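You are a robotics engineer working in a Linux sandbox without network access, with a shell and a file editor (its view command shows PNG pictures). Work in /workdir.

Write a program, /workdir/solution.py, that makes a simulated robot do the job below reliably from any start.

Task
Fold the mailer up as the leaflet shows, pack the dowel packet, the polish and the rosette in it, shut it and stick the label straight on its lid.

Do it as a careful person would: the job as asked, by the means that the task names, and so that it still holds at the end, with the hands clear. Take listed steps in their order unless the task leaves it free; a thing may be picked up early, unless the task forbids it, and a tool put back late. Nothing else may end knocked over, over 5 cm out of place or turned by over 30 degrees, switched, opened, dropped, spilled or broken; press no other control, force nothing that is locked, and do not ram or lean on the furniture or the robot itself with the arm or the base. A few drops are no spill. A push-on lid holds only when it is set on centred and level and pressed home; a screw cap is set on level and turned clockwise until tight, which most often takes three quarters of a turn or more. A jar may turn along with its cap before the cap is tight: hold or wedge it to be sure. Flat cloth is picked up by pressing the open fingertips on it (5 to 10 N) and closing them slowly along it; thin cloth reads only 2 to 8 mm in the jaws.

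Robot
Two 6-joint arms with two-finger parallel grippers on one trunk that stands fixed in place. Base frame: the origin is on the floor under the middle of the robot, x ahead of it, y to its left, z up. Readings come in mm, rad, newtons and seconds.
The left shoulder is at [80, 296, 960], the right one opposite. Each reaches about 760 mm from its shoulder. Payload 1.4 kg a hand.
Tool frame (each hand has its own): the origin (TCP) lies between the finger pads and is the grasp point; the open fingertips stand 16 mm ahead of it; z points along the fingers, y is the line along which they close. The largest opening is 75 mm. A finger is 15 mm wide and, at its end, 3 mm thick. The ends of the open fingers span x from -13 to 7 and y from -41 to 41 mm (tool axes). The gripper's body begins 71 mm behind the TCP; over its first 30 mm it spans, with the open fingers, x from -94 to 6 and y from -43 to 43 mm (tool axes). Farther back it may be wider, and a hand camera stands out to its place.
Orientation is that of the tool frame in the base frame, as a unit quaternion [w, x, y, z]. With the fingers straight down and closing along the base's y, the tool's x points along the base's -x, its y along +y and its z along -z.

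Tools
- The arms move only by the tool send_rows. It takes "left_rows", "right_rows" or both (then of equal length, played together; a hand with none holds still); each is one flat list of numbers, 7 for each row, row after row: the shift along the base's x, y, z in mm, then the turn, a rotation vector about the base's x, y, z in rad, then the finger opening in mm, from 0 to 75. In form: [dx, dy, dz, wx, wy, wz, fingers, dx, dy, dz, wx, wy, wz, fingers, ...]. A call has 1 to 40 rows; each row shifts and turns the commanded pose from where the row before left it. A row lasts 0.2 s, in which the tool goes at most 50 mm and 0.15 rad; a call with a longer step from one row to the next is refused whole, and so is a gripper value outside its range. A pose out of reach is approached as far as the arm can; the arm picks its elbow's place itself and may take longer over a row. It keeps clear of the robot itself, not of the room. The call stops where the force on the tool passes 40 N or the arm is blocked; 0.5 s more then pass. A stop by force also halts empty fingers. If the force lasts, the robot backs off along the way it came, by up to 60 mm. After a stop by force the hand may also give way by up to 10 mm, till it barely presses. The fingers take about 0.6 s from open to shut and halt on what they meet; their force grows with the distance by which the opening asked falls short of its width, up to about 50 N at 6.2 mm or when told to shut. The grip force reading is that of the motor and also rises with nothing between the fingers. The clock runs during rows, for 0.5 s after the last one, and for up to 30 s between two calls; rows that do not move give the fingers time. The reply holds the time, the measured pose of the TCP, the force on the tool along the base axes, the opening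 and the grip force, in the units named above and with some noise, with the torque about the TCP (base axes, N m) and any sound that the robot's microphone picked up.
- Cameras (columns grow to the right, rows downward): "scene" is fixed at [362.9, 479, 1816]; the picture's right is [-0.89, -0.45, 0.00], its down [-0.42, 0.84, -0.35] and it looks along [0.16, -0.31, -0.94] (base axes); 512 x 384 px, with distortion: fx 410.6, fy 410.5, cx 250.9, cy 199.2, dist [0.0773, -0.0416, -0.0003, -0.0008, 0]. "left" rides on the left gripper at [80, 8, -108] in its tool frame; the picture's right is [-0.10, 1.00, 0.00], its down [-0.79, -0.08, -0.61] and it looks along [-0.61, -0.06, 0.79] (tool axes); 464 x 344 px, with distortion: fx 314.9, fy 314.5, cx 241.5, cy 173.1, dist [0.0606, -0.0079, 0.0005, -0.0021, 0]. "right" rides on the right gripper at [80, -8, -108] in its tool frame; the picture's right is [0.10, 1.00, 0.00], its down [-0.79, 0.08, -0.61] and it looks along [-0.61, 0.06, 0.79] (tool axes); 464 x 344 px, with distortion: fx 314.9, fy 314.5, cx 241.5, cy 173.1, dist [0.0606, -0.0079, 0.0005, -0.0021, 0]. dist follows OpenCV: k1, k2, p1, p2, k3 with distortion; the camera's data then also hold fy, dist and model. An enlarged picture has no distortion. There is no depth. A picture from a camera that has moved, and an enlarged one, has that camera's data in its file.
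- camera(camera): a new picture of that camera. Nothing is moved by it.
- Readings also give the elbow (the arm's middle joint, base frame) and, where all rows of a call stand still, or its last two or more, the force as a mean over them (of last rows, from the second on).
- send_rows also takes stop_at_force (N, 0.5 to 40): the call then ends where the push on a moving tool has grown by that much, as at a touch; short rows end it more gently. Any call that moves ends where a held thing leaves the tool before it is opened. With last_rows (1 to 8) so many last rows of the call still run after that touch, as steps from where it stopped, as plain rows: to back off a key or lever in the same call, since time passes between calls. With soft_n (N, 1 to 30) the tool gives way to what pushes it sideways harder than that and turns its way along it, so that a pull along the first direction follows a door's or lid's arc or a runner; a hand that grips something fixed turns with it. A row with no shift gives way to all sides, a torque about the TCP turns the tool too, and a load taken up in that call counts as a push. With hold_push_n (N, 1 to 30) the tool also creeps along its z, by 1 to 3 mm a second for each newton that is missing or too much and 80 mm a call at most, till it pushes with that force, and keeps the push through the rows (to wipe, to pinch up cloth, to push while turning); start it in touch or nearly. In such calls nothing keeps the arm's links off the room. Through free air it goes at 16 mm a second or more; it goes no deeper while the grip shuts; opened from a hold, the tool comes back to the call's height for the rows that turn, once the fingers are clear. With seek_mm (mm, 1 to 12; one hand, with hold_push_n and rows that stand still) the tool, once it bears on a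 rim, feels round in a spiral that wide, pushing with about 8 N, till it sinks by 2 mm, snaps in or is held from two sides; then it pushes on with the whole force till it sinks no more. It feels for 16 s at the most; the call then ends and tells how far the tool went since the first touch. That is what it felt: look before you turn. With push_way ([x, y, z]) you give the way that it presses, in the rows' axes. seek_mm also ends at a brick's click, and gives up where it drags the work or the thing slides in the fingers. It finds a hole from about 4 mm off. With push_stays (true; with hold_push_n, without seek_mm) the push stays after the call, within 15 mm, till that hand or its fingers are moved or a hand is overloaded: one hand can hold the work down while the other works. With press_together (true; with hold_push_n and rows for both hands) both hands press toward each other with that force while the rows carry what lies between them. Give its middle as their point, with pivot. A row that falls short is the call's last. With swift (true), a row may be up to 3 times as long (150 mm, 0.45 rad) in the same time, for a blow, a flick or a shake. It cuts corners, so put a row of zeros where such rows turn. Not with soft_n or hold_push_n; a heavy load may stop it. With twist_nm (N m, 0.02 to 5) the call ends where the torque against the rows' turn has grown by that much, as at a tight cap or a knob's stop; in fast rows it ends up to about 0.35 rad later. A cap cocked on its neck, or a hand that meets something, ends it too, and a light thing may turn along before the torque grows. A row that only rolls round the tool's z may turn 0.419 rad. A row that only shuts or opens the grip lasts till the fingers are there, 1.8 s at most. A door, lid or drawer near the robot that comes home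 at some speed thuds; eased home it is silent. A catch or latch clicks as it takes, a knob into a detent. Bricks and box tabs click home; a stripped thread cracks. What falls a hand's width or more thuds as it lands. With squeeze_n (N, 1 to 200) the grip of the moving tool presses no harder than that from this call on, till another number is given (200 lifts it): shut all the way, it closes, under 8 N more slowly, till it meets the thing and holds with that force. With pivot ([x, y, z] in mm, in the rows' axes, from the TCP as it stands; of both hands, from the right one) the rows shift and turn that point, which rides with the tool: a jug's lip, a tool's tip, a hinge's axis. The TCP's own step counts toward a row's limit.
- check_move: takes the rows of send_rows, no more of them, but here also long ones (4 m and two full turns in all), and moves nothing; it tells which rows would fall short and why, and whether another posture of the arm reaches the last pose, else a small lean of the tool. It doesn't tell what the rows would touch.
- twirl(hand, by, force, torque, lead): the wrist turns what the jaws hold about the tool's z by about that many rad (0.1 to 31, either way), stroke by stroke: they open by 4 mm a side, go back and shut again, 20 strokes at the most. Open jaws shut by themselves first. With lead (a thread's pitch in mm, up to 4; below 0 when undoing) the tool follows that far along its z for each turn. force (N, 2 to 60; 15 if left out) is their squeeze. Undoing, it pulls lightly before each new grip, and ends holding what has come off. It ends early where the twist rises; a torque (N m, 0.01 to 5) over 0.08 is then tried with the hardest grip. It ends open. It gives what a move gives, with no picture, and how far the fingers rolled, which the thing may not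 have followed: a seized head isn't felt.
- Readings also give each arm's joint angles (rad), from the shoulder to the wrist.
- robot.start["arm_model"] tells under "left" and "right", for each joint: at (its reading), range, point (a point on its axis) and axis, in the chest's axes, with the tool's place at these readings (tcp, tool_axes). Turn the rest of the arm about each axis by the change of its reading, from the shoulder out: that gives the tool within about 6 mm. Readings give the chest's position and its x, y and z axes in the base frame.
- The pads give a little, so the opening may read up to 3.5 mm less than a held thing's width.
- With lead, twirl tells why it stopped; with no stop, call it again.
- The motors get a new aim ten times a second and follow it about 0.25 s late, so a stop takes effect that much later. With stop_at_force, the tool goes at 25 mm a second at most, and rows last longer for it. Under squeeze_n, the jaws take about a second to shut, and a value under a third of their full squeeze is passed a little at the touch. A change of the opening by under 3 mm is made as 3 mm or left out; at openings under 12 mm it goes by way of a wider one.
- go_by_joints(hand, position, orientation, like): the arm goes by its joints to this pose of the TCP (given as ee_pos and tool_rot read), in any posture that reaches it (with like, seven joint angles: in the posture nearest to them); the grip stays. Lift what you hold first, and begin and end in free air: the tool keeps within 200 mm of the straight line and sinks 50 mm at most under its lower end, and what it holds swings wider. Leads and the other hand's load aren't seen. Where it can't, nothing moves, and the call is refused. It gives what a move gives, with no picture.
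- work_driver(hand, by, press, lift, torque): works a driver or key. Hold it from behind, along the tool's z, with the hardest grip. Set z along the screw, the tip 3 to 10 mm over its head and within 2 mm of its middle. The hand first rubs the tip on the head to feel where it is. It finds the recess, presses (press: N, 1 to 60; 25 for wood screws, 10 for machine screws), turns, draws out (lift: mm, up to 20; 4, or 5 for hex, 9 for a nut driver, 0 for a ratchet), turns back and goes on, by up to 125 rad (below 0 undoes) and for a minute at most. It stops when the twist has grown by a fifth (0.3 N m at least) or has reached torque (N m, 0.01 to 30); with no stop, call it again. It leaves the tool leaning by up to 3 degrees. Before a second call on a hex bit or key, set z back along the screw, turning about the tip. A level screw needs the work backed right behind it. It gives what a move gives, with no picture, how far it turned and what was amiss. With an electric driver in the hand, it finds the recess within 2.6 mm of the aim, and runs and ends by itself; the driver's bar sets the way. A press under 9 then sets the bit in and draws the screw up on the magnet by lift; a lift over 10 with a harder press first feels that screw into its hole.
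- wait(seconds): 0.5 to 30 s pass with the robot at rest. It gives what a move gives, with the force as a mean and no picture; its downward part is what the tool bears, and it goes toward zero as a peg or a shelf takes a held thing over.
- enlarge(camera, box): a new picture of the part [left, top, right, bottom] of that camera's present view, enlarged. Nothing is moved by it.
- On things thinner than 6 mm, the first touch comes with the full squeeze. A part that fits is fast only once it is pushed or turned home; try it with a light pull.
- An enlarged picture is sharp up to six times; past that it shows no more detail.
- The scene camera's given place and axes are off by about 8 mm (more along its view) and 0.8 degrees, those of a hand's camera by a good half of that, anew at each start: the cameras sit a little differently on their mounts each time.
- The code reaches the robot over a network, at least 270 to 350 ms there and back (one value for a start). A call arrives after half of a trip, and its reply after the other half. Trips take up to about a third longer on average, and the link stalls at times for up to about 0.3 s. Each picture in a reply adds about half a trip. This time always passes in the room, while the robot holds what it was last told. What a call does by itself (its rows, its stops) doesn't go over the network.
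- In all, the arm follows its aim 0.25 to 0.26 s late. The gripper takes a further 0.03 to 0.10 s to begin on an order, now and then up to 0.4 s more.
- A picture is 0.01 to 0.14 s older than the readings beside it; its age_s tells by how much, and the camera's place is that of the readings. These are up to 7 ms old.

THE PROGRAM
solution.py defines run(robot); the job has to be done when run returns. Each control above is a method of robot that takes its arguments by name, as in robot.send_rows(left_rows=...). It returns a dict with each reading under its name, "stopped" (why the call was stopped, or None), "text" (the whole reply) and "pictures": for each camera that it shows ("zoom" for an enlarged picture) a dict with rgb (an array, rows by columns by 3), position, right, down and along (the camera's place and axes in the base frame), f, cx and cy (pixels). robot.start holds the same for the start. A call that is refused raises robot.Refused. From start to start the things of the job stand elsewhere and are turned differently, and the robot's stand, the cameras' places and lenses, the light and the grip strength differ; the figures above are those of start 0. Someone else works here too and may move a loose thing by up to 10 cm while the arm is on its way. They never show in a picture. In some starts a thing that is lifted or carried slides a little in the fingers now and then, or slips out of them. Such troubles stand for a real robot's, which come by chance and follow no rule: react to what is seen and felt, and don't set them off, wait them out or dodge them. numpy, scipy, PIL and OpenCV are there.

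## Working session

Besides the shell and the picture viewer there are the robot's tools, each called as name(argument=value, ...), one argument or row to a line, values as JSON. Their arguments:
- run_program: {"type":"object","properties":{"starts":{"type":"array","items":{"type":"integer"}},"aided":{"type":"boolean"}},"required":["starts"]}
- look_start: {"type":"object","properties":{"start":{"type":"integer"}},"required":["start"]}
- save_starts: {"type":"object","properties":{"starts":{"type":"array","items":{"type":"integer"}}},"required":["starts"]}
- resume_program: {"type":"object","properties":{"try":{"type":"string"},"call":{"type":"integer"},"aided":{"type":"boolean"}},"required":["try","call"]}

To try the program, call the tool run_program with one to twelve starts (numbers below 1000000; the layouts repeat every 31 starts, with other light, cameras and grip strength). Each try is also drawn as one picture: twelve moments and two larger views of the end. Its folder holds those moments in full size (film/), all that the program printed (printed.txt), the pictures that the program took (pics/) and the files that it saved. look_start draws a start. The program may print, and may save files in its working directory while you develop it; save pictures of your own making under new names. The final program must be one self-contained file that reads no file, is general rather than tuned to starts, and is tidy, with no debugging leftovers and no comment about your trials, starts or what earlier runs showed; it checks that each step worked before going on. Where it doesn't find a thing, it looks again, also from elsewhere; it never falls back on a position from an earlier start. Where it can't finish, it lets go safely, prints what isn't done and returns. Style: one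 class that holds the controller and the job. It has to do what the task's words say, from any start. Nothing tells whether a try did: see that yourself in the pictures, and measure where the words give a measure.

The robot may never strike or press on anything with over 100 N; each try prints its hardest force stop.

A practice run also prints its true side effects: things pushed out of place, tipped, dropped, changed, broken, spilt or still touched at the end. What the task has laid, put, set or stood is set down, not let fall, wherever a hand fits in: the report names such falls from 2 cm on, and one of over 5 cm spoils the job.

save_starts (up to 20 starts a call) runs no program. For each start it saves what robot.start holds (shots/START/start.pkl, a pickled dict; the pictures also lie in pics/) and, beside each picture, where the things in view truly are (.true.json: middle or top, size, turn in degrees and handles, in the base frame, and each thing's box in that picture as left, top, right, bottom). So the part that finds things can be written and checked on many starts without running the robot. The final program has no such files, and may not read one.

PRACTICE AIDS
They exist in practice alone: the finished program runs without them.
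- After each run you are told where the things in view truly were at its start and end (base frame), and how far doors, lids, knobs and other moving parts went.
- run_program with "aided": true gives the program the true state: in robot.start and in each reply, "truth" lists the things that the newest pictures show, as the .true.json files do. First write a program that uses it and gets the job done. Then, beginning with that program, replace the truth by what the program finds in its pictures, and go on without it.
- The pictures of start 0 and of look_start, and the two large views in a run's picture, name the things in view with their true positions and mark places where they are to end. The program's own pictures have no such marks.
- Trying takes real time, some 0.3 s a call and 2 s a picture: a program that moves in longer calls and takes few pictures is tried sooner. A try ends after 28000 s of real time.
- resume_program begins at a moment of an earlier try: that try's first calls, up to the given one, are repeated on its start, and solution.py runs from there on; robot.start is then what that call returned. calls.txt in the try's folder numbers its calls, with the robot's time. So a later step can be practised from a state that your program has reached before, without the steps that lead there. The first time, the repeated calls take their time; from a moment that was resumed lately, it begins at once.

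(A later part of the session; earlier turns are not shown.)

```bash
cd /workdir/dev; cat src/80_job.py
```

```text
    # ---------------------------------------------------------------- the job

    def look_round(self):
        """Find the things that are still to be packed, and all else that is in the way."""
        self.park(*SIDES)
        pic = self.look()
        if self.label is None:
            self.note_label(self.find_label(pic))
        self.things.update({name: thing for name, thing in self.find_things(pic).items() if name not in self.packed})
        self.find_clutter(pic)

    def get_ready(self):
        """Find all things, and calibrate both arms and all cameras on the flat blank."""
        self.park(*SIDES)
        self.sightings, self.fix = [], {hand: ARM_USUAL.copy() for hand in SIDES}
        self.place = self.find_blank(self.look())
        if self.place is None:
            raise Failure("the blank cannot be found")
        M, origin = box_frame(self.place)
        pic = self.zoom(origin + M @ BALANCE, 640)
        self.place = self.fit_edges([pic], (20, 14, 9, 6, 3, 2), (15, 5))["place"]
        self.note("sight", self.sight(pic), self.place)
        self.find_table(self.look())
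        self.look_round()
        for hand in SIDES:
            self.survey(hand)
            self.park(hand)
            self.check_unmoved()
        self.label = None
        self.find_table(self.look())
        self.look_round()
        self.check()

    def next_folds(self, angles, best):
        """The folds that may come next: their names, their works, their actions, and what should or may come of them."""
        def end_height(name):
            face, reach, _ = ROWS[name]
            return placed(angles, face, (PANELS[name]["hinge"] + reach * PANELS[name]["out"]) * [1, 1, 0])[2]

        def swing(name, top):
            return fold(f"raise the {name}", partial(self.swing_work, angles, name, top), self.swing, {name: sprung(top)})

        def side_fold(side):
            outer, bend = f"{side} outer wall", bend_of(angles, side)
            if bend >= 55:
                return fold(f"roll the {outer}", partial(self.roll_work, angles, side), self.roll,
                            side_wall(side, 89, 179), side_wall(side, 48, 115))
            if end_height(outer) < 7 and angles[outer] < 45:
                return fold(f"lift the {outer}", partial(self.scoop_work, angles, outer), self.scoop, {outer: 12})
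            return fold(f"crease the {outer}", partial(self.crease_work, angles, side), self.crease,
                        side_wall(side, 18, 73), side_wall(side, 48, 20))

        if end_height("front wall") < 5.5:
            return [fold("lift the front wall", partial(self.notch_work, angles), self.lift_by_notch, {"front wall": 15})]
        if best["front wall"] < 33:
            return [swing("front wall", 88)]
        if end_height("back wall") < 8:
            return [fold("lift the lid", partial(self.scoop_work, angles, "back wall"), self.scoop, {"back wall": 0, "lid": 7})]
        if best["back wall"] < 82:
            return [swing("back wall", 158)]
        if best["front wall"] < 81:
            return [swing("front wall", 166)]
        sides = [side for side in SIDES if not locked(angles, side)]
        ears = [fold(f"turn in the {ear}", partial(self.ear_work, angles, ear), self.swing, {ear: 92, PANELS[ear]["parent"]: 68})
                for ear in (f"{side} {end} ear" for side in sides for end in ("back", "front")) if angles[ear] < 72]
        walls = [fold(name, partial(self.upright_work, angles, wall), self.swing, {wall: 82})
                 for wall, least in (("back wall", 73), ("front wall", 76)) for name in [f"set the {wall} upright"]
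                 if angles[wall] < least - 2 * self.tries[name] and len(sides) == 2]
        straight = [side for side in sides if bend_of(angles, side) < 55]
        failed = sum(self.tries[f"crease the {side} outer wall"] for side in straight)
        if straight and angles["back wall"] > self.upright(angles) + max(2.5 - 3 * failed, 0) + 2 * self.tries["lean the lid back"]:
            walls.append(fold("lean the lid back", partial(self.lean_work, angles), self.swing,
                              {"back wall": self.upright(angles) - 2}))
        return ears or walls or [side_fold(side) for side in straight or sides]

    def next_flaps(self, angles, best):
        """The folds that may come next on the lid. Only the spring of its tuck holds it shut, so that is bent sparingly."""
        lowered, home = angles["lid"] + angles["back wall"] - 90, {"lid": 90, "tuck": 90, "back wall": 90}
        if lowered > 86 - self.tries["press the lid home"]:
            return []
        if lowered > 60:
            return [fold("press the lid home", partial(self.home_work, angles), self.swing, home)]
        if angles["tuck"] < 56 - 2 * self.tries["fold the tuck"] and min(angles[wing] for wing in LID_FLAPS[1:]) < 30:
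            top = 122 + 4 * self.tries["fold the tuck"]
            return [fold("fold the tuck", partial(self.tuck_work, angles, top), self.sweep, {"tuck": 64})]
        wings = [fold(f"fold the {wing}", partial(self.wing_work, angles, wing), self.sweep, {wing: 92})
                 for wing in LID_FLAPS[1:] if angles[wing] < 84 - 2 * self.tries[f"fold the {wing}"]]
        return wings or [fold("put the tuck in", partial(self.enter_work, angles), self.enter, home, {"lid": 33, "tuck": 62})]

    def relocate(self, works):
        """Slide the mailer to where the first of these pieces of work can be done, and as many more as can be."""
        self.tries["slide"] += 1
        self.look_round()
        places, costs, first_leg = self.routes()
        best = self.best_place(works, places, costs)
        if best is None:
            raise Failure("there is no place at which the hands reach the mailer")
        target = places[best]
        for _ in range(6):
            offsets = np.c_[places[:, :2] - target[:2], 3 * wrap(places[:, 2] - target[2])]
            leg = first_leg(np.linalg.norm(offsets, axis=1).argmin())
            self.note("target", target, leg and (leg[0], len(leg[2]), leg[2][-1]))
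            if leg is None:
                return
            self.slide(*leg)
            self.check()
            if np.linalg.norm(np.r_[self.place[:2] - target[:2], 3 * wrap(self.place[2] - target[2])]) < 30:
                return
            places, costs, first_leg = self.routes()

    def outlook(self, next_folds, count=6):
        """The works of the folds ahead, if each comes out as it should."""
        angles, best, works = self.angles, self.best, []
        while len(works) < count and (folds := next_folds(angles, best)):
            works.append(folds[0][1]())
            angles = {**angles, **folds[0][3][0]}
            best = {name: max(best[name], angle) for name, angle in angles.items()}
        return works

    def fold_once(self, next_folds):
        """Make one of the next folds, or slide the mailer to where that can be done; tells whether any was left."""
        self.best = {name: max(self.best[name], angle) for name, angle in self.angles.items()}
        folds = next_folds(self.angles, self.best)
        for name, lay_out, action, outcomes in folds:
            work = lay_out()
            work["cost"] += min(self.tries[name], 2) * self.rng.uniform(-2, 2, len(work["cost"]))
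            plan = self.choose(work, self.place)
            self.note("fold", name, plan and plan["score"])
            if plan and plan["score"] > -12 - 10 * self.tries["slide"]:
                self.begin(name)
                self.carry_out(plan, action)
                self.mark("done")
                self.check(*outcomes)
                self.mark(name)
                return True
        if folds:
            self.relocate(self.outlook(next_folds))
            self.mark("relocated")
        return bool(folds)

    def shut_once(self):
        """With its tuck folded the mailer is hard to slide, so it first goes to where the whole lid can be worked on."""
        if not self.tries["fold the tuck"] and not self.tries["slide"]:
            works = self.outlook(self.next_flaps)
            if not all((plan := self.choose(work, self.place)) and plan["score"] > 4 for work in works):
                self.relocate(works)
                self.mark("relocated")
        return self.fold_once(self.next_flaps)

    def begin(self, name):
        """Count a try at something, and give up what never comes out right."""
        self.tries[name] += 1
        self.tries["slide"] = 0
        if self.tries[name] > 9:
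            raise Failure(f"it does not work to {name}")

    def search(self, hand, find, near):
        """What a function finds in a hand's pictures: first where it is thought to be, then all over the table."""
        spots = [vec(self.edge + x, y, TABLE) for x, y in ((120, -330), (320, -330), (320, -110), (120, -110), (220, 110))]
        for spot in spots if near is None else [near, near, *spots]:
            q, _, Rs = self.views(hand, spot, 15, (220, 320))
            if len(q):
                self.travel(hand, q[np.argmin(4 * Rs[:, 2, 2] + np.abs(q - self.aim[hand]).max(1))], 75)
                if found := find(self.look(hand)):
                    return found
        return None

    def locate(self, name):
        """Find a thing on the table from above, and then more exactly with the right hand's camera; tells whether it is there."""
        self.look_round()
        self.note("from above", name, name in self.things and (self.things[name]["middle"].round(1), self.things[name]["yaw"], self.things[name]["match"]))
        found = self.search("right", lambda pic: self.find_things(pic).get(name), self.things.get(name, {}).get("middle"))
        self.note("from near", name, found and (found["middle"].round(1), found["yaw"], found["match"]), self.truth.get(name))
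        if found:
            self.things[name] = found
            self.map_room()
        return bool(found)

    def pack(self, name):
        """One try at packing a thing; tells whether it is still to be packed."""
        if name in self.packed:
            return False
        if not self.locate(name):
            raise Failure(f"the {name} cannot be found")
        work = self.pack_work(self.angles, name)
        plan = self.choose(work, self.place)
        self.note("pack", name, plan and (plan["score"], plan["settings"]))
        if plan is None:
            self.relocate([work] + [self.pack_work(self.angles, other) for other in self.things if other != name])
            self.mark("relocated")
            return True
        self.begin(f"pack the {name}")
        grip = plan["settings"][5]
        if self.fetch(name, grip):
            thing = self.things.pop(name)
            self.map_room()
            try:
                self.set_down(name, plan)
            finally:
                if name not in self.packed and self.holding(name):
                    self.put_back(thing, grip)
            self.check()
            self.mark("packed")
        return name not in self.packed

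    def take_label(self):
        """One try at taking the label off its feeder, once the lid is within reach; tells whether it is still there."""
        self.look_round()
        if self.label:
            self.note_label(self.find_label(self.zoom(self.label[0], 330)))
        else:
            self.note_label(self.search("right", self.find_label, None))
        if not self.label:
            raise Failure("the label cannot be found")
        work = self.label_work(self.angles, *self.label_grips())
        plan = self.choose(work, self.place)
        if plan is None:
            self.relocate([work, self.dab_work(self.angles, LABEL_SPOT)])
            return True
        hand, grip = plan["hand"], plan["settings"][2]
        self.note("label", hand, plan["settings"], plan["score"], self.label, self.truth.get("label"))
        self.begin("take the label")
        self.note_label(self.search(hand, self.find_label, self.label[0]))
        self.note("near", self.label)
        if self.peel(hand, grip):
            self.carried = {hand: grip}
        return not self.carried

    def lay_label(self):
        """One try at laying the label on the lid; tells whether it is still held."""
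        if not self.carried:
            return False
        (hand, grip), = self.carried.items()
        work = self.label_work(self.angles, hand, [(0, grip)])
        plan = self.choose(work, self.place)
        if plan is None:
            self.relocate([work])
        else:
            self.lay(plan)
        return bool(self.carried)

    def label_on_lid(self):
        """The label's middle in the box's frame, and how far it is from straight."""
        self.check()
        M, origin = box_frame(self.place)
        found = self.find_label(self.zoom(origin + M @ LABEL_SPOT, 330), LABEL_SPOT[2])
        found = found or self.search("right", partial(self.find_label, height=LABEL_SPOT[2]), origin + M @ LABEL_SPOT)
        self.note("on lid", found and ((found[0] - origin) @ M, wrap(found[1] - self.place[2], 90)), self.truth.get("label"))
        if not found or (np.abs((found[0] - origin) @ M)[:2] > (70, 25)).any():
            raise Failure("the label is not on the lid")
        return (found[0] - origin) @ M, wrap(found[1] - self.place[2], 90)

    def press_label(self):
        """One try at pressing the label on; tells whether that is still to be done."""
        work = self.dab_work(self.angles, self.label_on_lid()[0])
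        plan = self.choose(work, self.place)
        if plan is None:
            self.relocate([work])
            return True
        self.carry_out(plan, self.dab)
        if abs(skew := self.label_on_lid()[1]) > 5:
            print(f"Not done: the label sits {abs(skew):.0f} degrees askew.")
        return False

    def persist(self, step):
        """Repeat a step while something is left of it; after a failure, take stock and try again."""
        failure, failures = None, 0
        while failures < 6:
            try:
                if failure and step != self.get_ready:
                    self.check()
                if self.tries["slide"] > 6:
                    raise Failure("the mailer cannot be slid to where the hands reach it")
                if not step():
                    return
                failure = None
            except Failure as error:
                failure, failures = error, failures + 1
                self.note("FAILURE", error, self.where(error))
        raise failure

    def steps(self):
        return {"find the blank": self.get_ready, "fold up the tray": partial(self.fold_once, self.next_folds),
                **{f"pack the {name}": partial(self.pack, name) for name in THINGS},
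                "shut the mailer": self.shut_once, "take the label": self.take_label,
                "lay it on the lid": self.lay_label, "press it on": self.press_label}

    def run(self):
        steps = self.steps()
        try:
            for name in list(steps):
                self.persist(steps[name])
                del steps[name]
                self.mark("STEP " + name)
        except Failure as failure:
            print(f"Not done: {', '.join(steps)}, because {failure}.")
        for hand in self.away[::-1]:
            try:
                self.park(hand)
            except Failure as failure:
                print(f"Not done: clear the {hand} hand away, because {failure}.")


def run(robot):
    MailerJob(robot).run()
```

```bash
cd /workdir/dev; cat src/60_fold.py
```

```text
    # ---------------------------------------------------------------- the ways of the fingers

    @staticmethod
    def base_area(xs=(-70, 70), ys=(-36, 36)):
        return [(*xs, *ys, 0)]

    @staticmethod
    def side_areas(angles):
        """Where the side walls can be held down while they lie flat."""
        return [(s * inner, s * outer, -38, 38, drawback) for side, s in SIDES.items()
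                for inner, outer, drawback in ((103, 140, 2), (158, 190, 3))
                if angles[f"{side} outer wall"] < 4 and bend_of(angles, side) < 8]

    def scoop_work(self, angles, name):
        """The pad of an open finger catches the far edge of a row of flat panels and lifts them round a crease."""
        panel = PANELS[name]
        push, reach = -panel["out"], ROWS[name][1]

        def script(across, tilt, lean, flip):
            R = pusher(push, tilt, lean, flip)
            hinge = (panel["hinge"] + across * panel["axis"] + flip * 35 * R[:, 1]) * [1, 1, 0] + sole(R, 70) * Z
            way = [stop(hinge - (reach + 5) * push + height * Z, R, 70) for height in (40, 0)]
            for angle in np.linspace(0, 40, 6):
                tipped = turn(panel["axis"], angle)
                force = tipped @ (5 * push + (angle > 0) * panel["moment"] / reach * Z)
                way.append(stop(hinge - reach * tipped @ push, R, 70, {name: angle}, force))
            return way

        choices = [(abs(lean) / 8 + (tilt - 5) / 6, across, tilt, lean, flip) for across, tilt, lean, flip in
                   product((-27, 27), (5, 14), (-24, -12, 0, 12, 24), (1, -1))]
        return self.lay_out(angles, [name], script, choices, self.presses(self.base_area()))

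    def crease_work(self, angles, side):
        """The shut fingers raise a side wall, bend its upper part over the ears and press that down outside them."""
        s, names = SIDES[side], [f"{side} {part}" for part in ("outer wall", "wall top", "inner wall")]
        # The three creases' angles, the fingertips' distance from the last one, and their push.
        marks = [(92, 20, 6, 34, 1.5), (92, 38, 8, 36, 2), (92, 56, 10, 34, 2), (92, 72, 10, 28, 2), (90, 84, 10, 26, 2.5),
                 (74, 72, 8, 23, 1.5), (60, 84, 10, 22, 2), (46, 98, 10, 22, 2.5), (32, 110, 10, 22, 2.5),
                 (17, 122, 10, 22, 3), (2, 138, 10, 22, 3)]

        def script(across, tilt, lean, flip):
            way = self.swing_way(angles, names[0], 88, -s * across, (tilt, -10), lean, flip)
            R = pusher(-s * X, 17, lean, flip)
            for *folds, reach, push in marks:
                folds = dict(zip(names, folds))
                tip, normal = touching({**angles, **folds}, names[2], vec(s * (153 + reach), across, 0), R, 0)
                way.append(stop(tip, R, 0, folds, push * normal))
            return way + [stop(tip - 25 * normal, R), stop(tip - 25 * normal + 25 * s * X + 20 * Z, R)]

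        choices = [(lean / 10 + (45 - tilt) / 5 + abs(y) / 12, y, tilt, -s * lean, flip) for y, tilt, lean, flip in
                   product((-24, -12, 0), (45, 35), (5, 15, 25, 35), (1, -1))]
        return self.lay_out(angles, row_and_ears(side), script, choices, self.presses(self.base_area((-10 * s, -70 * s))))

    def notch_work(self, angles):
        """The fingers spread in the front wall's notch and lift the wall."""
        hinge = PANELS["front wall"]["hinge"]

        def script(share, lean, flip):
            R = pusher(X, 0, lean, flip)
            way = [stop(vec(0, -105, height), R) for height in (40, 0)]
            for angle in np.linspace(0, 45, 6):
                tipped = turn(X, -angle)
                grip = hinge + tipped @ (-46 * Y)
                held = turn(X, -share * angle)
                way.append(stop(grip + held @ vec(0, -6.4, -1.5), held @ R, 18, {"front wall": angle},
                                tipped @ Z * min(angle / 8, 1) * PANELS["front wall"]["moment"] / 46))
            return way

        choices = [(10 * (0.6 - share) + abs(lean) / 3, share, lean, flip)
                   for share, lean, flip in product((0.6, 0.4, 0.2), (-2, -8, -15), (1, -1))]
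        return self.lay_out(angles, ["front wall"], script, choices, self.presses(self.base_area(ys=(-30, 15))))

    @staticmethod
    def swing_way(angles, name, top, across, tilts, lean, flip):
        """The shut fingers go under the end of a raised row of panels and push it round its first crease."""
        panel, rest, (last, length, near) = PANELS[name], angles[name], ROWS[name]
        way = []
        for angle in rest + (top - rest) * np.linspace(0, 1, int((top - rest) / 14) + 3) ** 1.2:
            reach = np.interp(angle, (75, 120), (length - 13, near))
            point = (panel["hinge"] + across * panel["axis"] + reach * panel["out"]) * [1, 1, 0]
            chain = [n for n in PANELS[last]["chain"]
                     if name in PANELS[n]["chain"] and (point - PANELS[n]["hinge"]) @ panel["out"] > 0]
            R = pusher(-panel["out"], np.interp(angle, (45, 130), tilts), lean, flip)
            push = spring(name, rest, angle) / (reach + 3)
            folds = {**bowed(angles, chain[:-1], point, push), name: angle}
            tip, normal = touching({**angles, **folds}, chain[0], point, R, 0)
            tip[2] = max(tip[2], 1.5 + sole(R))
            way.append(stop(tip, R, 0, folds, push * normal))
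        first = way[0]
        outside = first["tip"] + np.interp(rest, (15, 60), (26, 14)) * panel["out"] + 14 * max(-cos(rest), 0) * Z
        return [stop(outside + 45 * Z + 8 * panel["out"], first["R"]), stop(outside, first["R"])] + way

    def swing_work(self, angles, name, top):
        areas = self.side_areas(angles) + ([] if top > 130 else self.base_area())
        offsets = (-75, -30, 30, 75) if name == "front wall" else (-52, 0, 52)
        choices = [(abs(lean) / 10 + abs(tilts[0] - 45) / 5, across, tilts, lean, flip) for across, tilts, lean, flip in
                   product(offsets, ((45, 45), (45, 20), (35, 0)), (-35, -15, 0, 15, 35), (1, -1))]
        return self.lay_out(angles, [name], partial(self.swing_way, angles, name, top), choices, self.presses(areas))

    @staticmethod
    def upright(angles):
        """How far the back wall may rise without bringing the wings into the way of a side wall that is still straight."""
        straight = any(bend_of(angles, side) < 55 for side in SIDES)
        return max(89 - 0.53 * angles["lid"], 80) if straight else 90

    def lean_work(self, angles):
        """A back wall that has risen too far is pushed back by way of its lid."""
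        def script(across, tilt, lean, flip):
            R, way = pusher(Y, tilt, lean, flip), []
            for share in np.linspace(-0.1, 1, 6):
                folds = {"back wall": angles["back wall"] + share * (self.upright(angles) - 18 - angles["back wall"]),
                         "lid": angles["lid"] - 9 * share}
                tip, normal = touching({**angles, **folds}, "lid", vec(across, 185, CARD), R, 0)
                way.append(stop(tip, R, 0, folds, abs(share) * normal))
            return [stop(way[0]["tip"] - 12 * Y - back * R[:, 2], R) for back in (45, 0)] + way

        choices = [(abs(lean) / 10 + abs(across) / 40, across, tilt, lean, flip)
                   for across, tilt, lean, flip in product((-45, 0, 45), (35, 45, 55), (-30, -15, 0, 15, 30), (1, -1))]
        return self.lay_out(angles, ["lid"], script, choices, self.presses(self.base_area() + self.side_areas(angles)))

    def upright_work(self, angles, name):
        """A creased wall that has been pushed back is pushed upright: the back wall by way of a wing of its lid."""
        if name == "front wall":
            return self.swing_work(angles, name, 93)

        def script(side, tilt, lean, flip):
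            R, way = pusher(-Y, tilt, -SIDES[side] * lean, flip), []
            for angle in np.linspace(angles[name] - 3, self.upright(angles) + 1, 6):
                tip, normal = touching({**angles, name: angle}, f"{side} wing", vec(SIDES[side] * 106, 165, 0), R, 0)
                way.append(stop(tip, R, 0, {name: angle}, 0.4 * normal))
            return [stop(way[0]["tip"] + 10 * Y - back * R[:, 2], R) for back in (45, 0)] + way

        choices = [(abs(lean - 50) / 10, side, tilt, lean, flip)
                   for side, tilt, lean, flip in product(SIDES, (-10, 5, 20, 35), (20, 35, 50, 65), (1, -1))]
        return self.lay_out(angles, [name], script, choices, self.presses(self.base_area() + self.side_areas(angles)))

    @staticmethod
    def flap_way(angles, name, top, along, reach, lever, gives, slope, veer, roll):
        """The shut fingers sweep an ear or a wing round toward the panel that bears it, which gives way a little."""
        panel, rest, wall = PANELS[name], angles[name], PANELS[name]["parent"]
        point, inward = vec(panel["hinge"][0], along, 0) + reach * panel["out"], -PANELS[wall]["out"]
        way = []
        for angle in np.linspace(rest, top, 10):
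            give = np.interp(angle - rest, (0, 15), (0, 1)) * np.interp(angle, (20, 90, 150), gives)
            folds = {name: angle, wall: angles[wall] + give}
            R = tool_axes(-panel["out"] * cos(slope) - Z * sin(slope), inward) @ turn(Z, roll)
            R = turn(cross(panel["out"], inward), np.interp(angle, (30, 130), veer)) @ R
            tip, normal = touching({**angles, **folds}, name, point, R, 0)
            way.append(stop(tip, R, 0, folds, normal * spring(name, rest, angle) / lever))
        first = way[0]
        outside = first["tip"] + 10 * (panel["out"] * sin(rest) - inward * cos(rest))
        return [stop(outside - back * first["R"][:, 2], first["R"]) for back in (55, 0)] + way

    @staticmethod
    def flap_choices(slopes, veers):
        return [(abs(slope - slopes[2]) / 15 + abs(veer[0] - veers[0][0]) / 10 + (roll % 180 > 0), slope, veer, roll)
                for slope, veer, roll in product(slopes, veers, range(0, 360, 45))]

    def ear_work(self, angles, name):
        script = partial(self.flap_way, angles, name, 158, 1.05 * PANELS[name]["hinge"][1], 31, 31, (6, 0, -10))
        choices = self.flap_choices((30, 42, 55, 70), ((0, 0), (0, 30), (-20, -20), (-20, 10), (15, 35)))
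        return self.lay_out(angles, [name], script, choices, self.presses(self.base_area() + self.side_areas(angles)))

    def wing_work(self, angles, name):
        """The fingers come from the front and begin on the wing's edge, for the lid yields first to a push nearer in."""
        script = partial(self.flap_way, angles, name, 163, 149, 31, 26, (10, 0, -17))
        choices = self.flap_choices((15, 23, 31, 42), ((42, 42), (42, 25), (52, 52), (35, 55), (32, 32)))
        cards = [card_points({**pushed_back(angles), name: angle}) for angle in np.linspace(angles[name], 163, 10)]
        return dict(self.lay_out(angles, [name], script, choices), holds=self.clear_of([self.clamps(SIDES, True)], cards))

    def roll_work(self, angles, side):
        """One finger raises a creased side wall and backs it, while the other pushes its inner part over and down."""
        s, names = SIDES[side], [f"{side} {part}" for part in ("outer wall", "wall top", "inner wall")]
        outer, top, inner = (angles[name] for name in names)
        # The two upper creases' angles, the pad's distance from the last one, the hand's least tilt, the push.
        steps = [*np.linspace((top, inner, 38, 10, 0), (80, 70, 43, 10, 2.2), 6),
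                 (76, 86, 38, 5, 2.4), (68, 104, 32, 0, 2.4), (64, 116, 27, 0, 2.4)]

        def script(across, flatter, lean, flip):
            way, steep = [], np.interp(top + inner, (55, 80), (60, 50)) - flatter
            for angle in np.linspace(outer - 3, 89, 5):
                R = pusher(-s * X, np.interp(angle, (40, 80), (45, steep)), lean, flip)
                pad, normal = touching({**angles, names[0]: angle}, names[0], vec(s * 133, across, 0), R, -flip)
                way.append(stop(pad + flip * 37 * R[:, 1], R, 74, {names[0]: angle}, normal * (angle - outer) / 35))
            for *folds, reach, least, push in steps:
                folds, point = dict(zip(names, (89, *folds))), vec(s * (153 + reach), across, 0)
                x, _, z = placed({**angles, **folds}, names[2], point)
                slant = max(least, heading((96 - s * x, z - 41)))
                R = pusher(-s * X, slant, lean, flip)
                pad, normal = touching({**angles, **folds}, names[2], point, R, flip)
                opening = (max(95 - s * pad[0], 0) + 1) / cos(slant)
                way.append(stop(pad - flip * opening / 2 * R[:, 1], R, opening, folds, normal * push - 2 * s * X))
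            first = way[0]
            start = [stop(first["tip"] + 8 * s * X - back * first["R"][:, 2], first["R"], 74) for back in (50, 0)]
            return start + way + [stop(way[-1]["tip"] - 55 * R[:, 2], R, 24, folds)]

        choices = [(lean / 10 + abs(y) / 12 + flatter / 2, y, flatter, -s * lean, flip) for y, flatter, lean, flip in
                   product((-24, -12, 0, 12), (0, 5), (5, 15, 25, 35), (1, -1))]
        return self.lay_out(angles, row_and_ears(side), script, choices, self.presses(self.base_area((-10 * s, -70 * s))),
                            *[self.clamps([OTHER[side]])] * int(locked(angles, OTHER[side])))

    def tuck_work(self, angles, top):
        """While the other hand holds the lid, the shut fingers push the tuck round, at first by its edge."""
        rest = angles["tuck"]

        def script(across, tilt, lean, flip):
            R, way = pusher(Y, tilt, lean, flip), []
            for angle in np.linspace(rest, top, 9):
                tip, normal = touching({**angles, "tuck": angle}, "tuck", vec(across, 237, 0), R, 0)
                way.append(stop(tip, R, 0, {"tuck": angle}, normal * spring("tuck", rest, angle) / 23))
            outside = way[0]["tip"] - 10 * unit(way[0]["force"])
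            return [stop(outside + back * (Z - 0.4 * R[:, 2]), R) for back in (35, 0)] + way

        choices = [(abs(lean) / 10 + abs(across) / 20 + abs(tilt - 35) / 4, across, tilt, lean, flip) for across, tilt, lean, flip in
                   product((-30, 0, 30), (20, 28, 35, 45), (-30, -15, 0, 15, 30), (1, -1))]
        return self.lay_out(angles, ["tuck"], script, choices, self.clamps(lid=panel_frames(angles)["lid"]))

    def enter_work(self, angles):
        """With the mailer propped, the fingers straddle the tuck's crease, squeeze it past the front wall and press the lid home."""
        lid, tuck = angles["lid"], angles["tuck"]
        seat = np.clip(lid + 12, 40, 50)
        # The lid's and the tuck's angles, the front pad's distance from their crease, the tilt, the jaws' slack, the push.
        marks = [(lid, tuck, 29.5, 0, 2, 0, 0), ((lid + seat) / 2, tuck + 31, 33, 0, 5.3, 1.1, -2.1),
                 (seat + 4, 65, 38.5, 2, 0.4, -0.6, -1.2), (seat + 5.5, 108, 33.5, seat - 2, 3.8, 1.8, -1.2),
                 *((angle, 108, 33.5, angle - 1.5, 3.8, 1.9, -1.4) for angle in (seat / 2 + 32, 60, 71))]

        def script(across, least, most, lean, flip):
            way, corner = [], -7 * abs(sin(lean))
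            for *folds, reach, tilt, slack, ahead, up in marks:
                folds, R = dict(zip(("lid", "tuck"), folds)), pusher(Y, np.clip(tilt, least, most), lean, flip)
                frames, closing = panel_frames({**angles, **folds}), flip * R[:, 1]
                (top, on_top), (front, on_front) = frames["lid"], frames["tuck"]
                pad = front @ vec(across, 204 + reach, 0) + on_front
                opening = min((on_top - pad) @ top[:, 2] / (closing @ top[:, 2]) + slack, 73)
                way.append(stop(pad + opening / 2 * closing + corner * R[:, 2], R, opening, folds, vec(0, ahead, up)))
            back = (pad + opening * closing - on_top) @ top
            for *folds, tilt, opening, share in [(74, 102, 50, 38, 0.5), (77, 100, 38, 44, 1), (84, 95, 28, 52, 1),
                                                 (91, 90, 25, 52, 1)]:
                folds, R = dict(zip(("lid", "tuck"), folds)), pusher(Y, tilt, lean, flip)
                tip = placed({**angles, **folds}, "lid", back + share * (vec(across, 184, 0) - back))
                way.append(stop(tip + R @ vec(0, -flip * opening / 2, corner), R, opening, folds, vec(0, -0.6, -3)))
            return [stop(way[0]["tip"] + height * Z, pusher(Y, max(tilt, least), lean, flip), way[0]["opening"])
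                    for height, tilt in ((45, 12), (18, 0))] + way

        choices = [(lean ** 2 / 40 + least / 2 + (70 - most) / 2, 0, least, most, lean, flip)
                   for least, most, lean, flip in product((0, 10), (70, 62, 55), (-20, -10, 0, 10, 20), (1, -1))]
        return self.lay_out(angles, ["lid", "front wall"], script, choices, self.props())

    def home_work(self, angles):
        """Both fingertips press the lid home near its front edge."""
        def script(across, tilt, flip):
            R, way = pusher(X, 0, tilt, flip), []
            for angle, push in zip(np.linspace(angles["lid"] - 2, 91, 5), (0, 3, 4, 4, 6)):
                tip = placed({**angles, "lid": angle}, "lid", vec(across, 184, 0)) + sole(R) * Z
                way.append(stop(tip, R, 28, {"lid": angle}, -push * Z))
            return [stop(way[0]["tip"] + height * Z, R, 28) for height in (45, 10)] + way

        choices = [(abs(tilt) / 10 + abs(across) / 10, across, tilt, flip)
                   for across, tilt, flip in product((-25, 0, 25), range(-45, 46, 15), (1, -1))]
        return self.lay_out(angles, ["lid"], script, choices)

    def grips(self, name):
        """Headings and leans in which the right hand can take a thing off the table, with their room to spare."""
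        thing, (length, width, _) = self.things[name], THINGS[name]
        found = np.array(list(product(thing["yaw"] + np.arange(0, 360, 90 if width else 15), range(10, 61, 5))))
        tips, Rs = (np.array(part) for part in zip(*(grip_pose(thing["middle"] * [1, 1, 0] + TABLE * Z, *grip) for grip in found)))
        q, slack = self.solve("right", np.stack([tips, tips + 70 * Z], 1), Rs[:, None])
        self.map_room(without=name)
        gaps = self.gaps(self.balls("right", q, 72.0), *self.surroundings("right")[:2]) + 9 * (np.arange(len(RADII)) < 6)
        self.map_room()
        spare = np.minimum(gaps.min((1, 2)), 60 * slack.min(1) - 3)
        return found[spare > 2], np.minimum(spare[spare > 2], 10)

    def pack_work(self, angles, name):
        """The right hand, leaning away from the lid, sets a thing down in the tray, clear of what is packed."""
        (length, width, height), (grips, spare), rng = THINGS[name], self.grips(name), np.random.default_rng(2)
        if not len(grips):
            raise Failure(f"the {name} is out of reach")
        card, packed = cKDTree(card_points(angles)), cKDTree(np.concatenate([[1e3 * Z], *self.packed.values()]))

        def script(x, y, heading, lean, grip, yaw):
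            tip, R = grip_pose(vec(x, y, CARD + 1 + length / 2 * abs(sin(lean - grip[1]))), heading, lean)
            opening = (length if abs(cos(yaw - heading)) > 0.5 or not width else width) + 9
            return [stop(tip + share * (Z - lean / 90 * Y), R, opening) for share in (95, 65, 40, 20, 0)]

        choices = []
        for n in rng.integers(len(grips), size=1500):
            x, y, heading, lean = rng.normal((*SPOTS[name], 0, grips[n, 1]), (6, 5, 12 if width else 20, 8))
            settings = x, y, heading, lean, grips[n], heading + self.things[name]["yaw"] - grips[n, 0]
            way, body = script(*settings), block((x, y), THINGS[name], settings[-1]) + (CARD - TABLE) * Z
            balls = np.array([s["tip"] + (HAND[:, :3] + np.outer(HAND[:, 3], Y) * s["opening"] / 2) @ s["R"].T for s in way])
            over_floor = balls[..., 2] > 15
            gap = min((card.query(balls)[0] - HAND[:, 4])[over_floor].min(), (packed.query(balls)[0] - HAND[:, 4]).min() + 3,
                      packed.query(body)[0].min(), *(np.r_[70, 49] - body[:, :2].max(0)), *(body[:, :2].min(0) + [70, 46]))
            if gap > 0 and abs(lean - grips[n, 1]) < 16:
                choices.append((20 - 2 * min(gap, 6) - spare[n] / 2 + abs(lean - grips[n, 1]) / 5
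                                + np.hypot(*(vec(x, y) - SPOTS[name])) / 4 - 5, *settings))
        if not choices:
            raise Failure(f"there is no room for the {name}")
        return dict(self.lay_out(angles, ["base"], script, sorted(choices, key=lambda choice: choice[0])[:120]), hands=["right"])

    def peel_way(self, tilt, lean, flip):
        """The fingertips' places on their way round the label's free end and up off the feeder, and the hand's axes."""
        middle, yaw = self.label
        inward = -turn(Z, yaw) @ X
        marks = np.array([(-45, 45), (-30, 0), (0, 0), (3, 9), (9, 24), (15, 38), (21, 52), (21, 85)])
        return middle + (LABEL[1] / 2 - OVERHANG) * inward + marks @ [inward, Z], pusher(inward, tilt, lean, flip)

    @staticmethod
    def lay_way(side, grip, reach=OVERHANG, aside=0.0, skew=0.0):
        """The label's far edge goes onto the lid, the rest is lowered round that edge, and the open jaws draw back."""
        ahead, R = side * Y, pusher(side * Y, 52, grip[1] + skew, grip[2])
        far = LABEL_SPOT + LABEL[1] / 2 * ahead - aside * cross(Z, ahead)
        tips = [far + reach * (Z * sin(slope) - ahead * cos(slope)) + height * Z
                for slope, height in ((38, 60), (38, 22), (38, 0), (23, 0), (11, 0), (3, 0))]
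        opened = tips[-1] + 8 * grip[2] * R[:, 1]
        return [stop(tip, R) for tip in tips] + [stop(opened - back * ahead + up * Z, R, 16)
                                                 for back, up in ((0, 0), (45, 4), (65, 45))]

    def label_grips(self):
        """The hand that best reaches the label on its feeder, and the grips in which it can take it, with their drawbacks."""
        found = []
        for hand, *grip in product(SIDES, (44, 52, 60), (-20, 0, 20), (1, -1)):
            q, slack = self.solve(hand, *self.peel_way(*grip))
            gaps = self.gaps(self.balls(hand, q, 34.0), *self.surroundings(hand)[:2])[:, 22:]
            spare = min(gaps.min(), 80 * slack.min() - 4, 10)
            if spare > 0:
                found.append((10 - spare + abs(grip[0] - 52) / 4 + abs(grip[1]) / 5, hand, grip))
        if not found:
            raise Failure("the label is out of reach")
        return min(found)[1], [(drawback, grip) for drawback, hand, grip in found if hand == min(found)[1]]

    def label_work(self, angles, hand, grips):
        """A hand lays the label on the lid, from the front or from behind, and the other presses on it."""
        x, y, z = LABEL_SPOT
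        choices = [(drawback, side, grip) for drawback, grip in grips for side in (1, -1)]
        holds = self.presses([(x - 22, x + 22, y - 28, y + 28, 0)], z)
        return dict(self.lay_out(angles, ["base"], self.lay_way, choices, holds), hands=[hand], unheld=5)

    def dab_work(self, angles, middle):
        """Both fingertips press the label down, from one end to the other."""
        def script(side, lean, flip):
            R = pusher(X, 0, lean, flip)
            tips = [middle + side * y * Y + sole(R) * Z for y in (30, 10, -10, -30)]
            return [stop(tip, R, 28) for tip in (tips[0] + 45 * Z, *tips, tips[-1] + 45 * Z)]

        choices = [(abs(lean) / 10 + (side < 0), side, lean, flip)
                   for side, lean, flip in product((1, -1), range(-45, 46, 15), (1, -1))]
        return self.lay_out(angles, ["base"], script, choices)
```

```bash
cd /workdir/dev; cat wrap.py; cat l.sh; cat dry.py; cat /tmp/dry1/out.txt | awk '{print $1, $(NF-7),$(NF-6),$(NF-5),$(NF-4),$(NF-3),$(NF-2),$(NF-1),$NF}'
```

```text
import pickle,json,sys,os,time,traceback,glob,subprocess
from job import *
del run
def fmt(x):
    if isinstance(x,(np.ndarray,float,np.floating)): return np.round(x,1).tolist()
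    return x
LOC={'mailer':(0,0),'mailer back wall':(0,78.2),'mailer front wall':(0,-77.8),'mailer lid':(0,154.4)}
for s_,n_ in((1,'right'),(-1,'left')):
    for k_,v_ in{'back ear':(112,76.7),'front ear':(112.2,-76.6),'inner wall':(178.8,0),'outer wall':(120,0),'wall top':(149.8,0),'lid wing':(101,155.4)}.items():LOC[f'mailer {n_} {k_}']=(s_*v_[0],v_[1])
def truepose(T):
    T=[t for t in T if t['name'] in LOC and t['centre'][2]<743]
    a=np.array([complex(*LOC[t['name']]) for t in T]);b=np.array([complex(*t['centre'][:2]) for t in T])
    z=((b-b.mean())*np.conj(a-a.mean())).sum();z/=abs(z);o=b.mean()-z*a.mean();return vec(o.real,o.imag,np.degrees(np.angle(z)))
STD={'time','chest position','chest axes'}|{h+'_'+k for h in SIDES for k in('ee_pos','tool_rot','wrist_force','moment','gripper_width','grip_force','joint angles','elbow')}
def short(n): return ''.join(w[0] for w in n.split())
def pname(t): return t['name'][7:].replace('lid wing','wing').replace('lid tuck','tuck').replace('tuck flap','tuck')
def upgrade(s):
    for k,v in dict(away=['right','left'],corrected={h:0*Z for h in SIDES},best=dict(s.angles),tries=Counter(),clicks=0,packed={},carried={}).items(): s.__dict__.setdefault(k,v)
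class Dev(MailerJob):
    def __init__(s,robot,resume=None):
        f=open('log.txt','w')
        if resume:
            s.__dict__.update(pickle.load(open(glob.glob(f'/workdir/runs/{resume[0]}*/st_{resume[1]}.pkl')[0],'rb')));s.robot=robot
            if s.feeder is None: s.feeder=np.zeros((0,3))
            s.map_room();upgrade(s)
            if 'friction' not in s.__dict__: s.friction={h:FRICTION.copy() for h in SIDES};s.doubt={h:np.diag(DOUBT**2) for h in SIDES}
        else:
            s.n=0;s.truth={};s.fresh=[];super().__init__(robot);s.upd(robot.start)
        s.f=f;s.keep=True
    def upd(s,r):
        if r.get('truth'): s.fresh=[t['name'] for t in r['truth']]
        for t in r.get('truth') or []: s.truth[t['name']]=t
    def say(s,*a): print(f'[{s.n}]',*map(fmt,a),file=s.f,flush=True)
    note=say
    def mark(s,name=''):
        pickle.dump({k:v for k,v in s.__dict__.items() if k not in('robot','f','room')},open(f'st_{s.n}.pkl','wb'));s.say('MARK',name,'t',s.now['time'])
    def call(s,name,**k):
        if s.now['time']>getattr(s,'cap',1e9): raise TimeoutError('cap')
        before={h:s.joints(h) for h in SIDES};r=super().call(name,**k);s.n+=1;s.upd(r)
        if name=='send_rows' and getattr(s,'verbose',0):
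            for h in SIDES:
                if h+'_rows' in k:
                    D=lambda a:' '.join(f'{v:5.2f}' for v in np.degrees(a));q=s.joints(h);M,o=box_frame(s.place)
                    s.say(h[0],len(k[h+'_rows'])//7,'dq',D(q-before[h]),'| lag',D(s.command[h]-q),'| e',D(s.aim[h]-s.links(h)),'| w',D(s.friction[h]),(s.pose(h)[0]-s.goal(h)[0])@M)
        if r.get('stopped'): s.say('STOPPED',r['stopped'])
        for l in r['text'].split('\n'):
            if name=='send_rows' and l.split(':')[0] not in STD and 'joints allow' not in l and 'mean force' not in l and 'stops so far' not in l and 'stopped in' not in l: s.say('TEXT',l[:300])
        return r
    def force(s,h): return np.array(s.now[h+"_wrist_force"],float)
    def look(s,hand=None,box=None):
        pic=super().look(hand,box)
        if s.keep:
            name=f"p{s.n:04d}{(hand or 's')[0]}"
            cv2.imwrite(name+'.png',pic['rgb'][:,:,::-1])
            d={k:v for k,v in pic.items() if k not in('rgb','warmth','light','hidden')}
            d.update(hidden=cv2.imencode('.png',pic['hidden'])[1],truth={n:s.truth[n] for n in s.fresh},place=s.place,angles=dict(s.angles),poses={h:(*s.pose(h),s.width(h),s.links(h)) for h in SIDES})
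            pickle.dump(d,open(name+'.pic','wb'))
        return pic
    def tang(s):
        return ' '.join(short(pname(t))+'='+str(int(t['now'])) for t in s.truth.values() if t.get('now') and t['name'] in s.fresh)
    def take_truth(s):
        for t in s.truth.values():
            if 'now' in t and pname(t) in s.angles and t['name'] in s.fresh: s.angles[pname(t)]=float(t['now'])
    def st(s,h,tag=''):
        p,R=s.pose(h);g,G=s.goal(h);M,o=box_frame(s.place)
        s.say(tag,h[0],'tipM',(p-o)@M,'err',(p-g)@M,'rerr',np.degrees(np.linalg.norm(log(R@G.T))),'F',s.force(h)@M,'g',s.width(h))
    def tq(s,h,tag=''):
        q=s.joints(h);p,R,pts,ax=s.forward(h,q);J=np.vstack([cross(ax,p-pts).T/1000,ax.T]);t=-J.T@np.r_[s.force(h),s.now[h+'_moment']];lag=s.command[h]-q
        s.say(tag,h[0],'lag',np.degrees(lag),'tq',np.round(t,2).tolist(),'K',(t/lag).round().tolist(),'F',s.force(h))
    def W(s,p,R=None,g=None,F=None):
        M,o=box_frame(s.place)
        return (None if p is None else o+M@vec(*p),None if R is None else M@R,g,None if F is None else M@vec(*F))
    def snap(s,name='',p=(0,0,20),w=420):
        pic=s.zoom(s.W(p)[0],w);t=s.truth.get('mailer inside');s.say(name,s.tang(),'| in',t and (t.get('top'),t['yaw']));return pic
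    def closeup(s,h):
        if getattr(s,'peeking',1): s.look(h,(170,110,310,215))
    def where(s,e): return [f.name for f in traceback.extract_tb(e.__traceback__)][1:]
    def go_on(s,first,last=99,cap=1e9,most=9):
        s.cap=s.now['time']+cap;s.most=most
        try:
            for name,step in list(s.steps().items())[first:last]:
                s.persist(step);s.mark('STEP '+name)
            s.park(*SIDES)
        except Exception: s.say(traceback.format_exc())
    def begin(s,name):
        super().begin(name)
        if name in getattr(s,'stop_before',()): raise TimeoutError('stop before '+name)
        if s.tries[name]>getattr(s,'most',9): raise TimeoutError('tries '+name)
        s.watching=name in getattr(s,'watched',())
    def watch(s):
        if getattr(s,'watching',0): s.peek('')
    def peek(s,tag='peek'):
        if getattr(s,'peeking',1): s.snap(tag,w=520,p=(0,30,30))
    def check(s,*outcomes):
        t=time.process_time();s.inspect(*outcomes);s.say('seen',s.place,' '.join(f'{short(n)}={a:.0f}' for n,a in s.angles.items() if abs(a)>.5),'| true',s.tang(),s.tplace(),round(time.process_time()-t,1))
    def tplace(s):
        t=s.truth.get('mailer inside');m=s.truth.get('mailer');return t and (t.get('top') or t.get('centre'),t['yaw']),m and (m['centre'],m['yaw'])
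def loadpic(f):
    d=pickle.load(open(f[:-4]+'.pic','rb'));d['rgb']=cv2.imread(f[:-4]+'.png')[:,:,::-1].copy();d['hidden']=cv2.imdecode(d['hidden'],0)
    rgb=cv2.GaussianBlur(d['rgb'].astype(np.float32),(0,0),.7);d['warmth']=1.25*rgb[...,0]-rgb[...,2];d['light']=100*np.log(rgb.mean(2)+20)
    return d
def loadstate(run,n):
    s=Dev.__new__(Dev);s.__dict__.update(pickle.load(open(glob.glob(f'/workdir/runs/{run}*/st_{n}.pkl')[0],'rb')));s.f=sys.stdout;upgrade(s);s.map_room();return s

#!/bin/sh
# usage: l.sh RUN FROM TO
for f in /workdir/runs/$1*; do
awk -F'[][]' -v a=${2:-0} -v b=${3:-99999} '$2>=a && $2<=b || $2==""' $f/log.txt | sed 's/[rl][bf]e=[0-9]* //g; s/fw=\(89\|90\) //g; s/[lr][wi][tw]=[0-9]* //g; s/[lr]ow=\(89\|90\) //g; s/rerr //; s/, /,/g' | cut -c1-${4:-200}
done
"""kinematic dry run"""
from off import *
class Dry(MailerJob):
    def __init__(s,b,quiet=True):
        s.__dict__.update(b.__dict__);s.__dict__.pop('note',0);s.quiet=quiet;s.rows=0;s.legs=0;s.w={h:0. for h in SIDES};s.lines=[]
    def note(s,*a):
        if not s.quiet: print('   ',*map(fmt,a),flush=True)
    say=note
    def mark(s,a=''):s.marked=a
    def st(s,*a):pass
    def watch(s):pass
    def closeup(s,*a):pass
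    def peek(s,*a):pass
    def joints(s,h): return s.aim[h] if h in s.aim else super().joints(h)
    def links(s,h): return s.joints(h)
    def width(s,h): return 13.4 if 16<s.grip[h]<19 else max(s.grip[h],2.)
    def play(s,h,p,**k):
        s.grip[h]=p[-1][1];s.command[h]=p[-1][0];s.rows+=len(p)+5
        return True
    def learn_friction(s,*a):pass
    def look(s,*a):return dict(at=1e3*Z)
    def zoom(s,*a):pass
    def refine(s,*a):pass
    def locate(s,*a):return True
    def look_round(s):pass
    def check_unmoved(s):pass
    def search(s,h,find,near):
        return MailerJob.search(s,h,lambda p:1,near) and s.label
    def find_things(s,p):return {k:{"match":1,**v} for k,v in s.things.items()}
    def find_label(s,*a):return None
    def held_label(s,*a):return ()
    def label_on_lid(s):s.check();return LABEL_SPOT,0
    def where(s,e): return [f.name for f in traceback.extract_tb(e.__traceback__)][1:]
    def wedged(s,h,p,f):return p,f["tuck"]
    def holding(s,*a):return s.grip['right']<1
    truth={}
    def check(s,*a):
        s.park(*SIDES);s.angles={**s.angles,**(a[0] if a else {})}
    def slide(s,*a): s.legs+=1;super().slide(*a)
    def carry_out(s,plan,action):
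        s.lines.append(f"{plan['hand'][0]} {plan['score']:.0f}");super().carry_out(plan,action)
def dump(b,tag):
    if getattr(b,'tag',None) is not None:
        os.makedirs('/workdir/dev/drystates',exist_ok=True);pickle.dump({k:v for k,v in b.__dict__.items() if k not in('robot','f','room','note')},open(f'/workdir/dev/drystates/{b.tag}_{tag}.pkl','wb'))
def drystate(name,quiet=False):
    s=Dry.__new__(Dry);s.__dict__.update(pickle.load(open(f'/workdir/dev/drystates/{name}.pkl','rb')));s.map_room();s.quiet=quiet;s.tag=None;return s
def whole(b,first=1,last=99):
    t=time.time()
    try:
        for name,step in list(b.steps().items())[first:last]:
            more=True
            while more:
                legs=b.legs;n=len(b.lines);b.marked=''
                more=step()
                if len(b.lines)>n: print(f'  {short(b.marked)}:{b.lines[-1]}',end='',flush=True)
                elif b.tries['slide']: print(f' @{b.legs-legs}{b.place.round().astype(int).tolist()}',end='',flush=True)
                if b.tries['slide']>3: raise Failure('slides')
            print(f' <{short(name)}>',end='',flush=True);dump(b,short(name))
    except Failure as e:
        print(' FAIL',e,traceback.format_exc() if not b.quiet else b.where(e),end='');dump(b,'fail')
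    print(f'  | {b.rows*.2:.0f}s cpu {time.time()-t:.0f}')
if __name__=='__main__':
    for a in sys.argv[1:]:
        print(a,end=' ')
        if ':' in a: r,n=a.split(':');whole(Dry(loadstate(r,int(n)),quiet=False))
        else: b=Dry(world(int(a)));b.tag=a;whole(b)
4 the mailer ['fold_once', 'relocate'] | 194s cpu 49
7 the mailer ['fold_once', 'relocate'] | 76s cpu 21
12 the mailer ['fold_once', 'relocate'] | 77s cpu 21
16 of reach ['pack', 'pack_work'] | 1550s cpu 349
17 of reach ['take_label', 'label_grips'] | 1856s cpu 254
18 <liotl> :l 15 <pio> | 2011s cpu 248
19 the mailer ['fold_once', 'relocate'] | 144s cpu 30
20 <liotl> :l 15 <pio> | 1991s cpu 251
21 <liotl> :r 15 <pio> | 2093s cpu 240
22 <liotl> :r 14 <pio> | 1907s cpu 155
23 the mailer ['fold_once', 'relocate'] | 146s cpu 27
24 <liotl> :l 14 <pio> | 2072s cpu 263
25 <liotl> :l 15 <pio> | 1996s cpu 222
26 <liotl> :l 15 <pio> | 1970s cpu 255
27 the mailer ['fold_once', 'relocate'] | 760s cpu 218awk: cmd. line:1: (FILENAME=- FNR=16) fatal: attempt to access field -4
```

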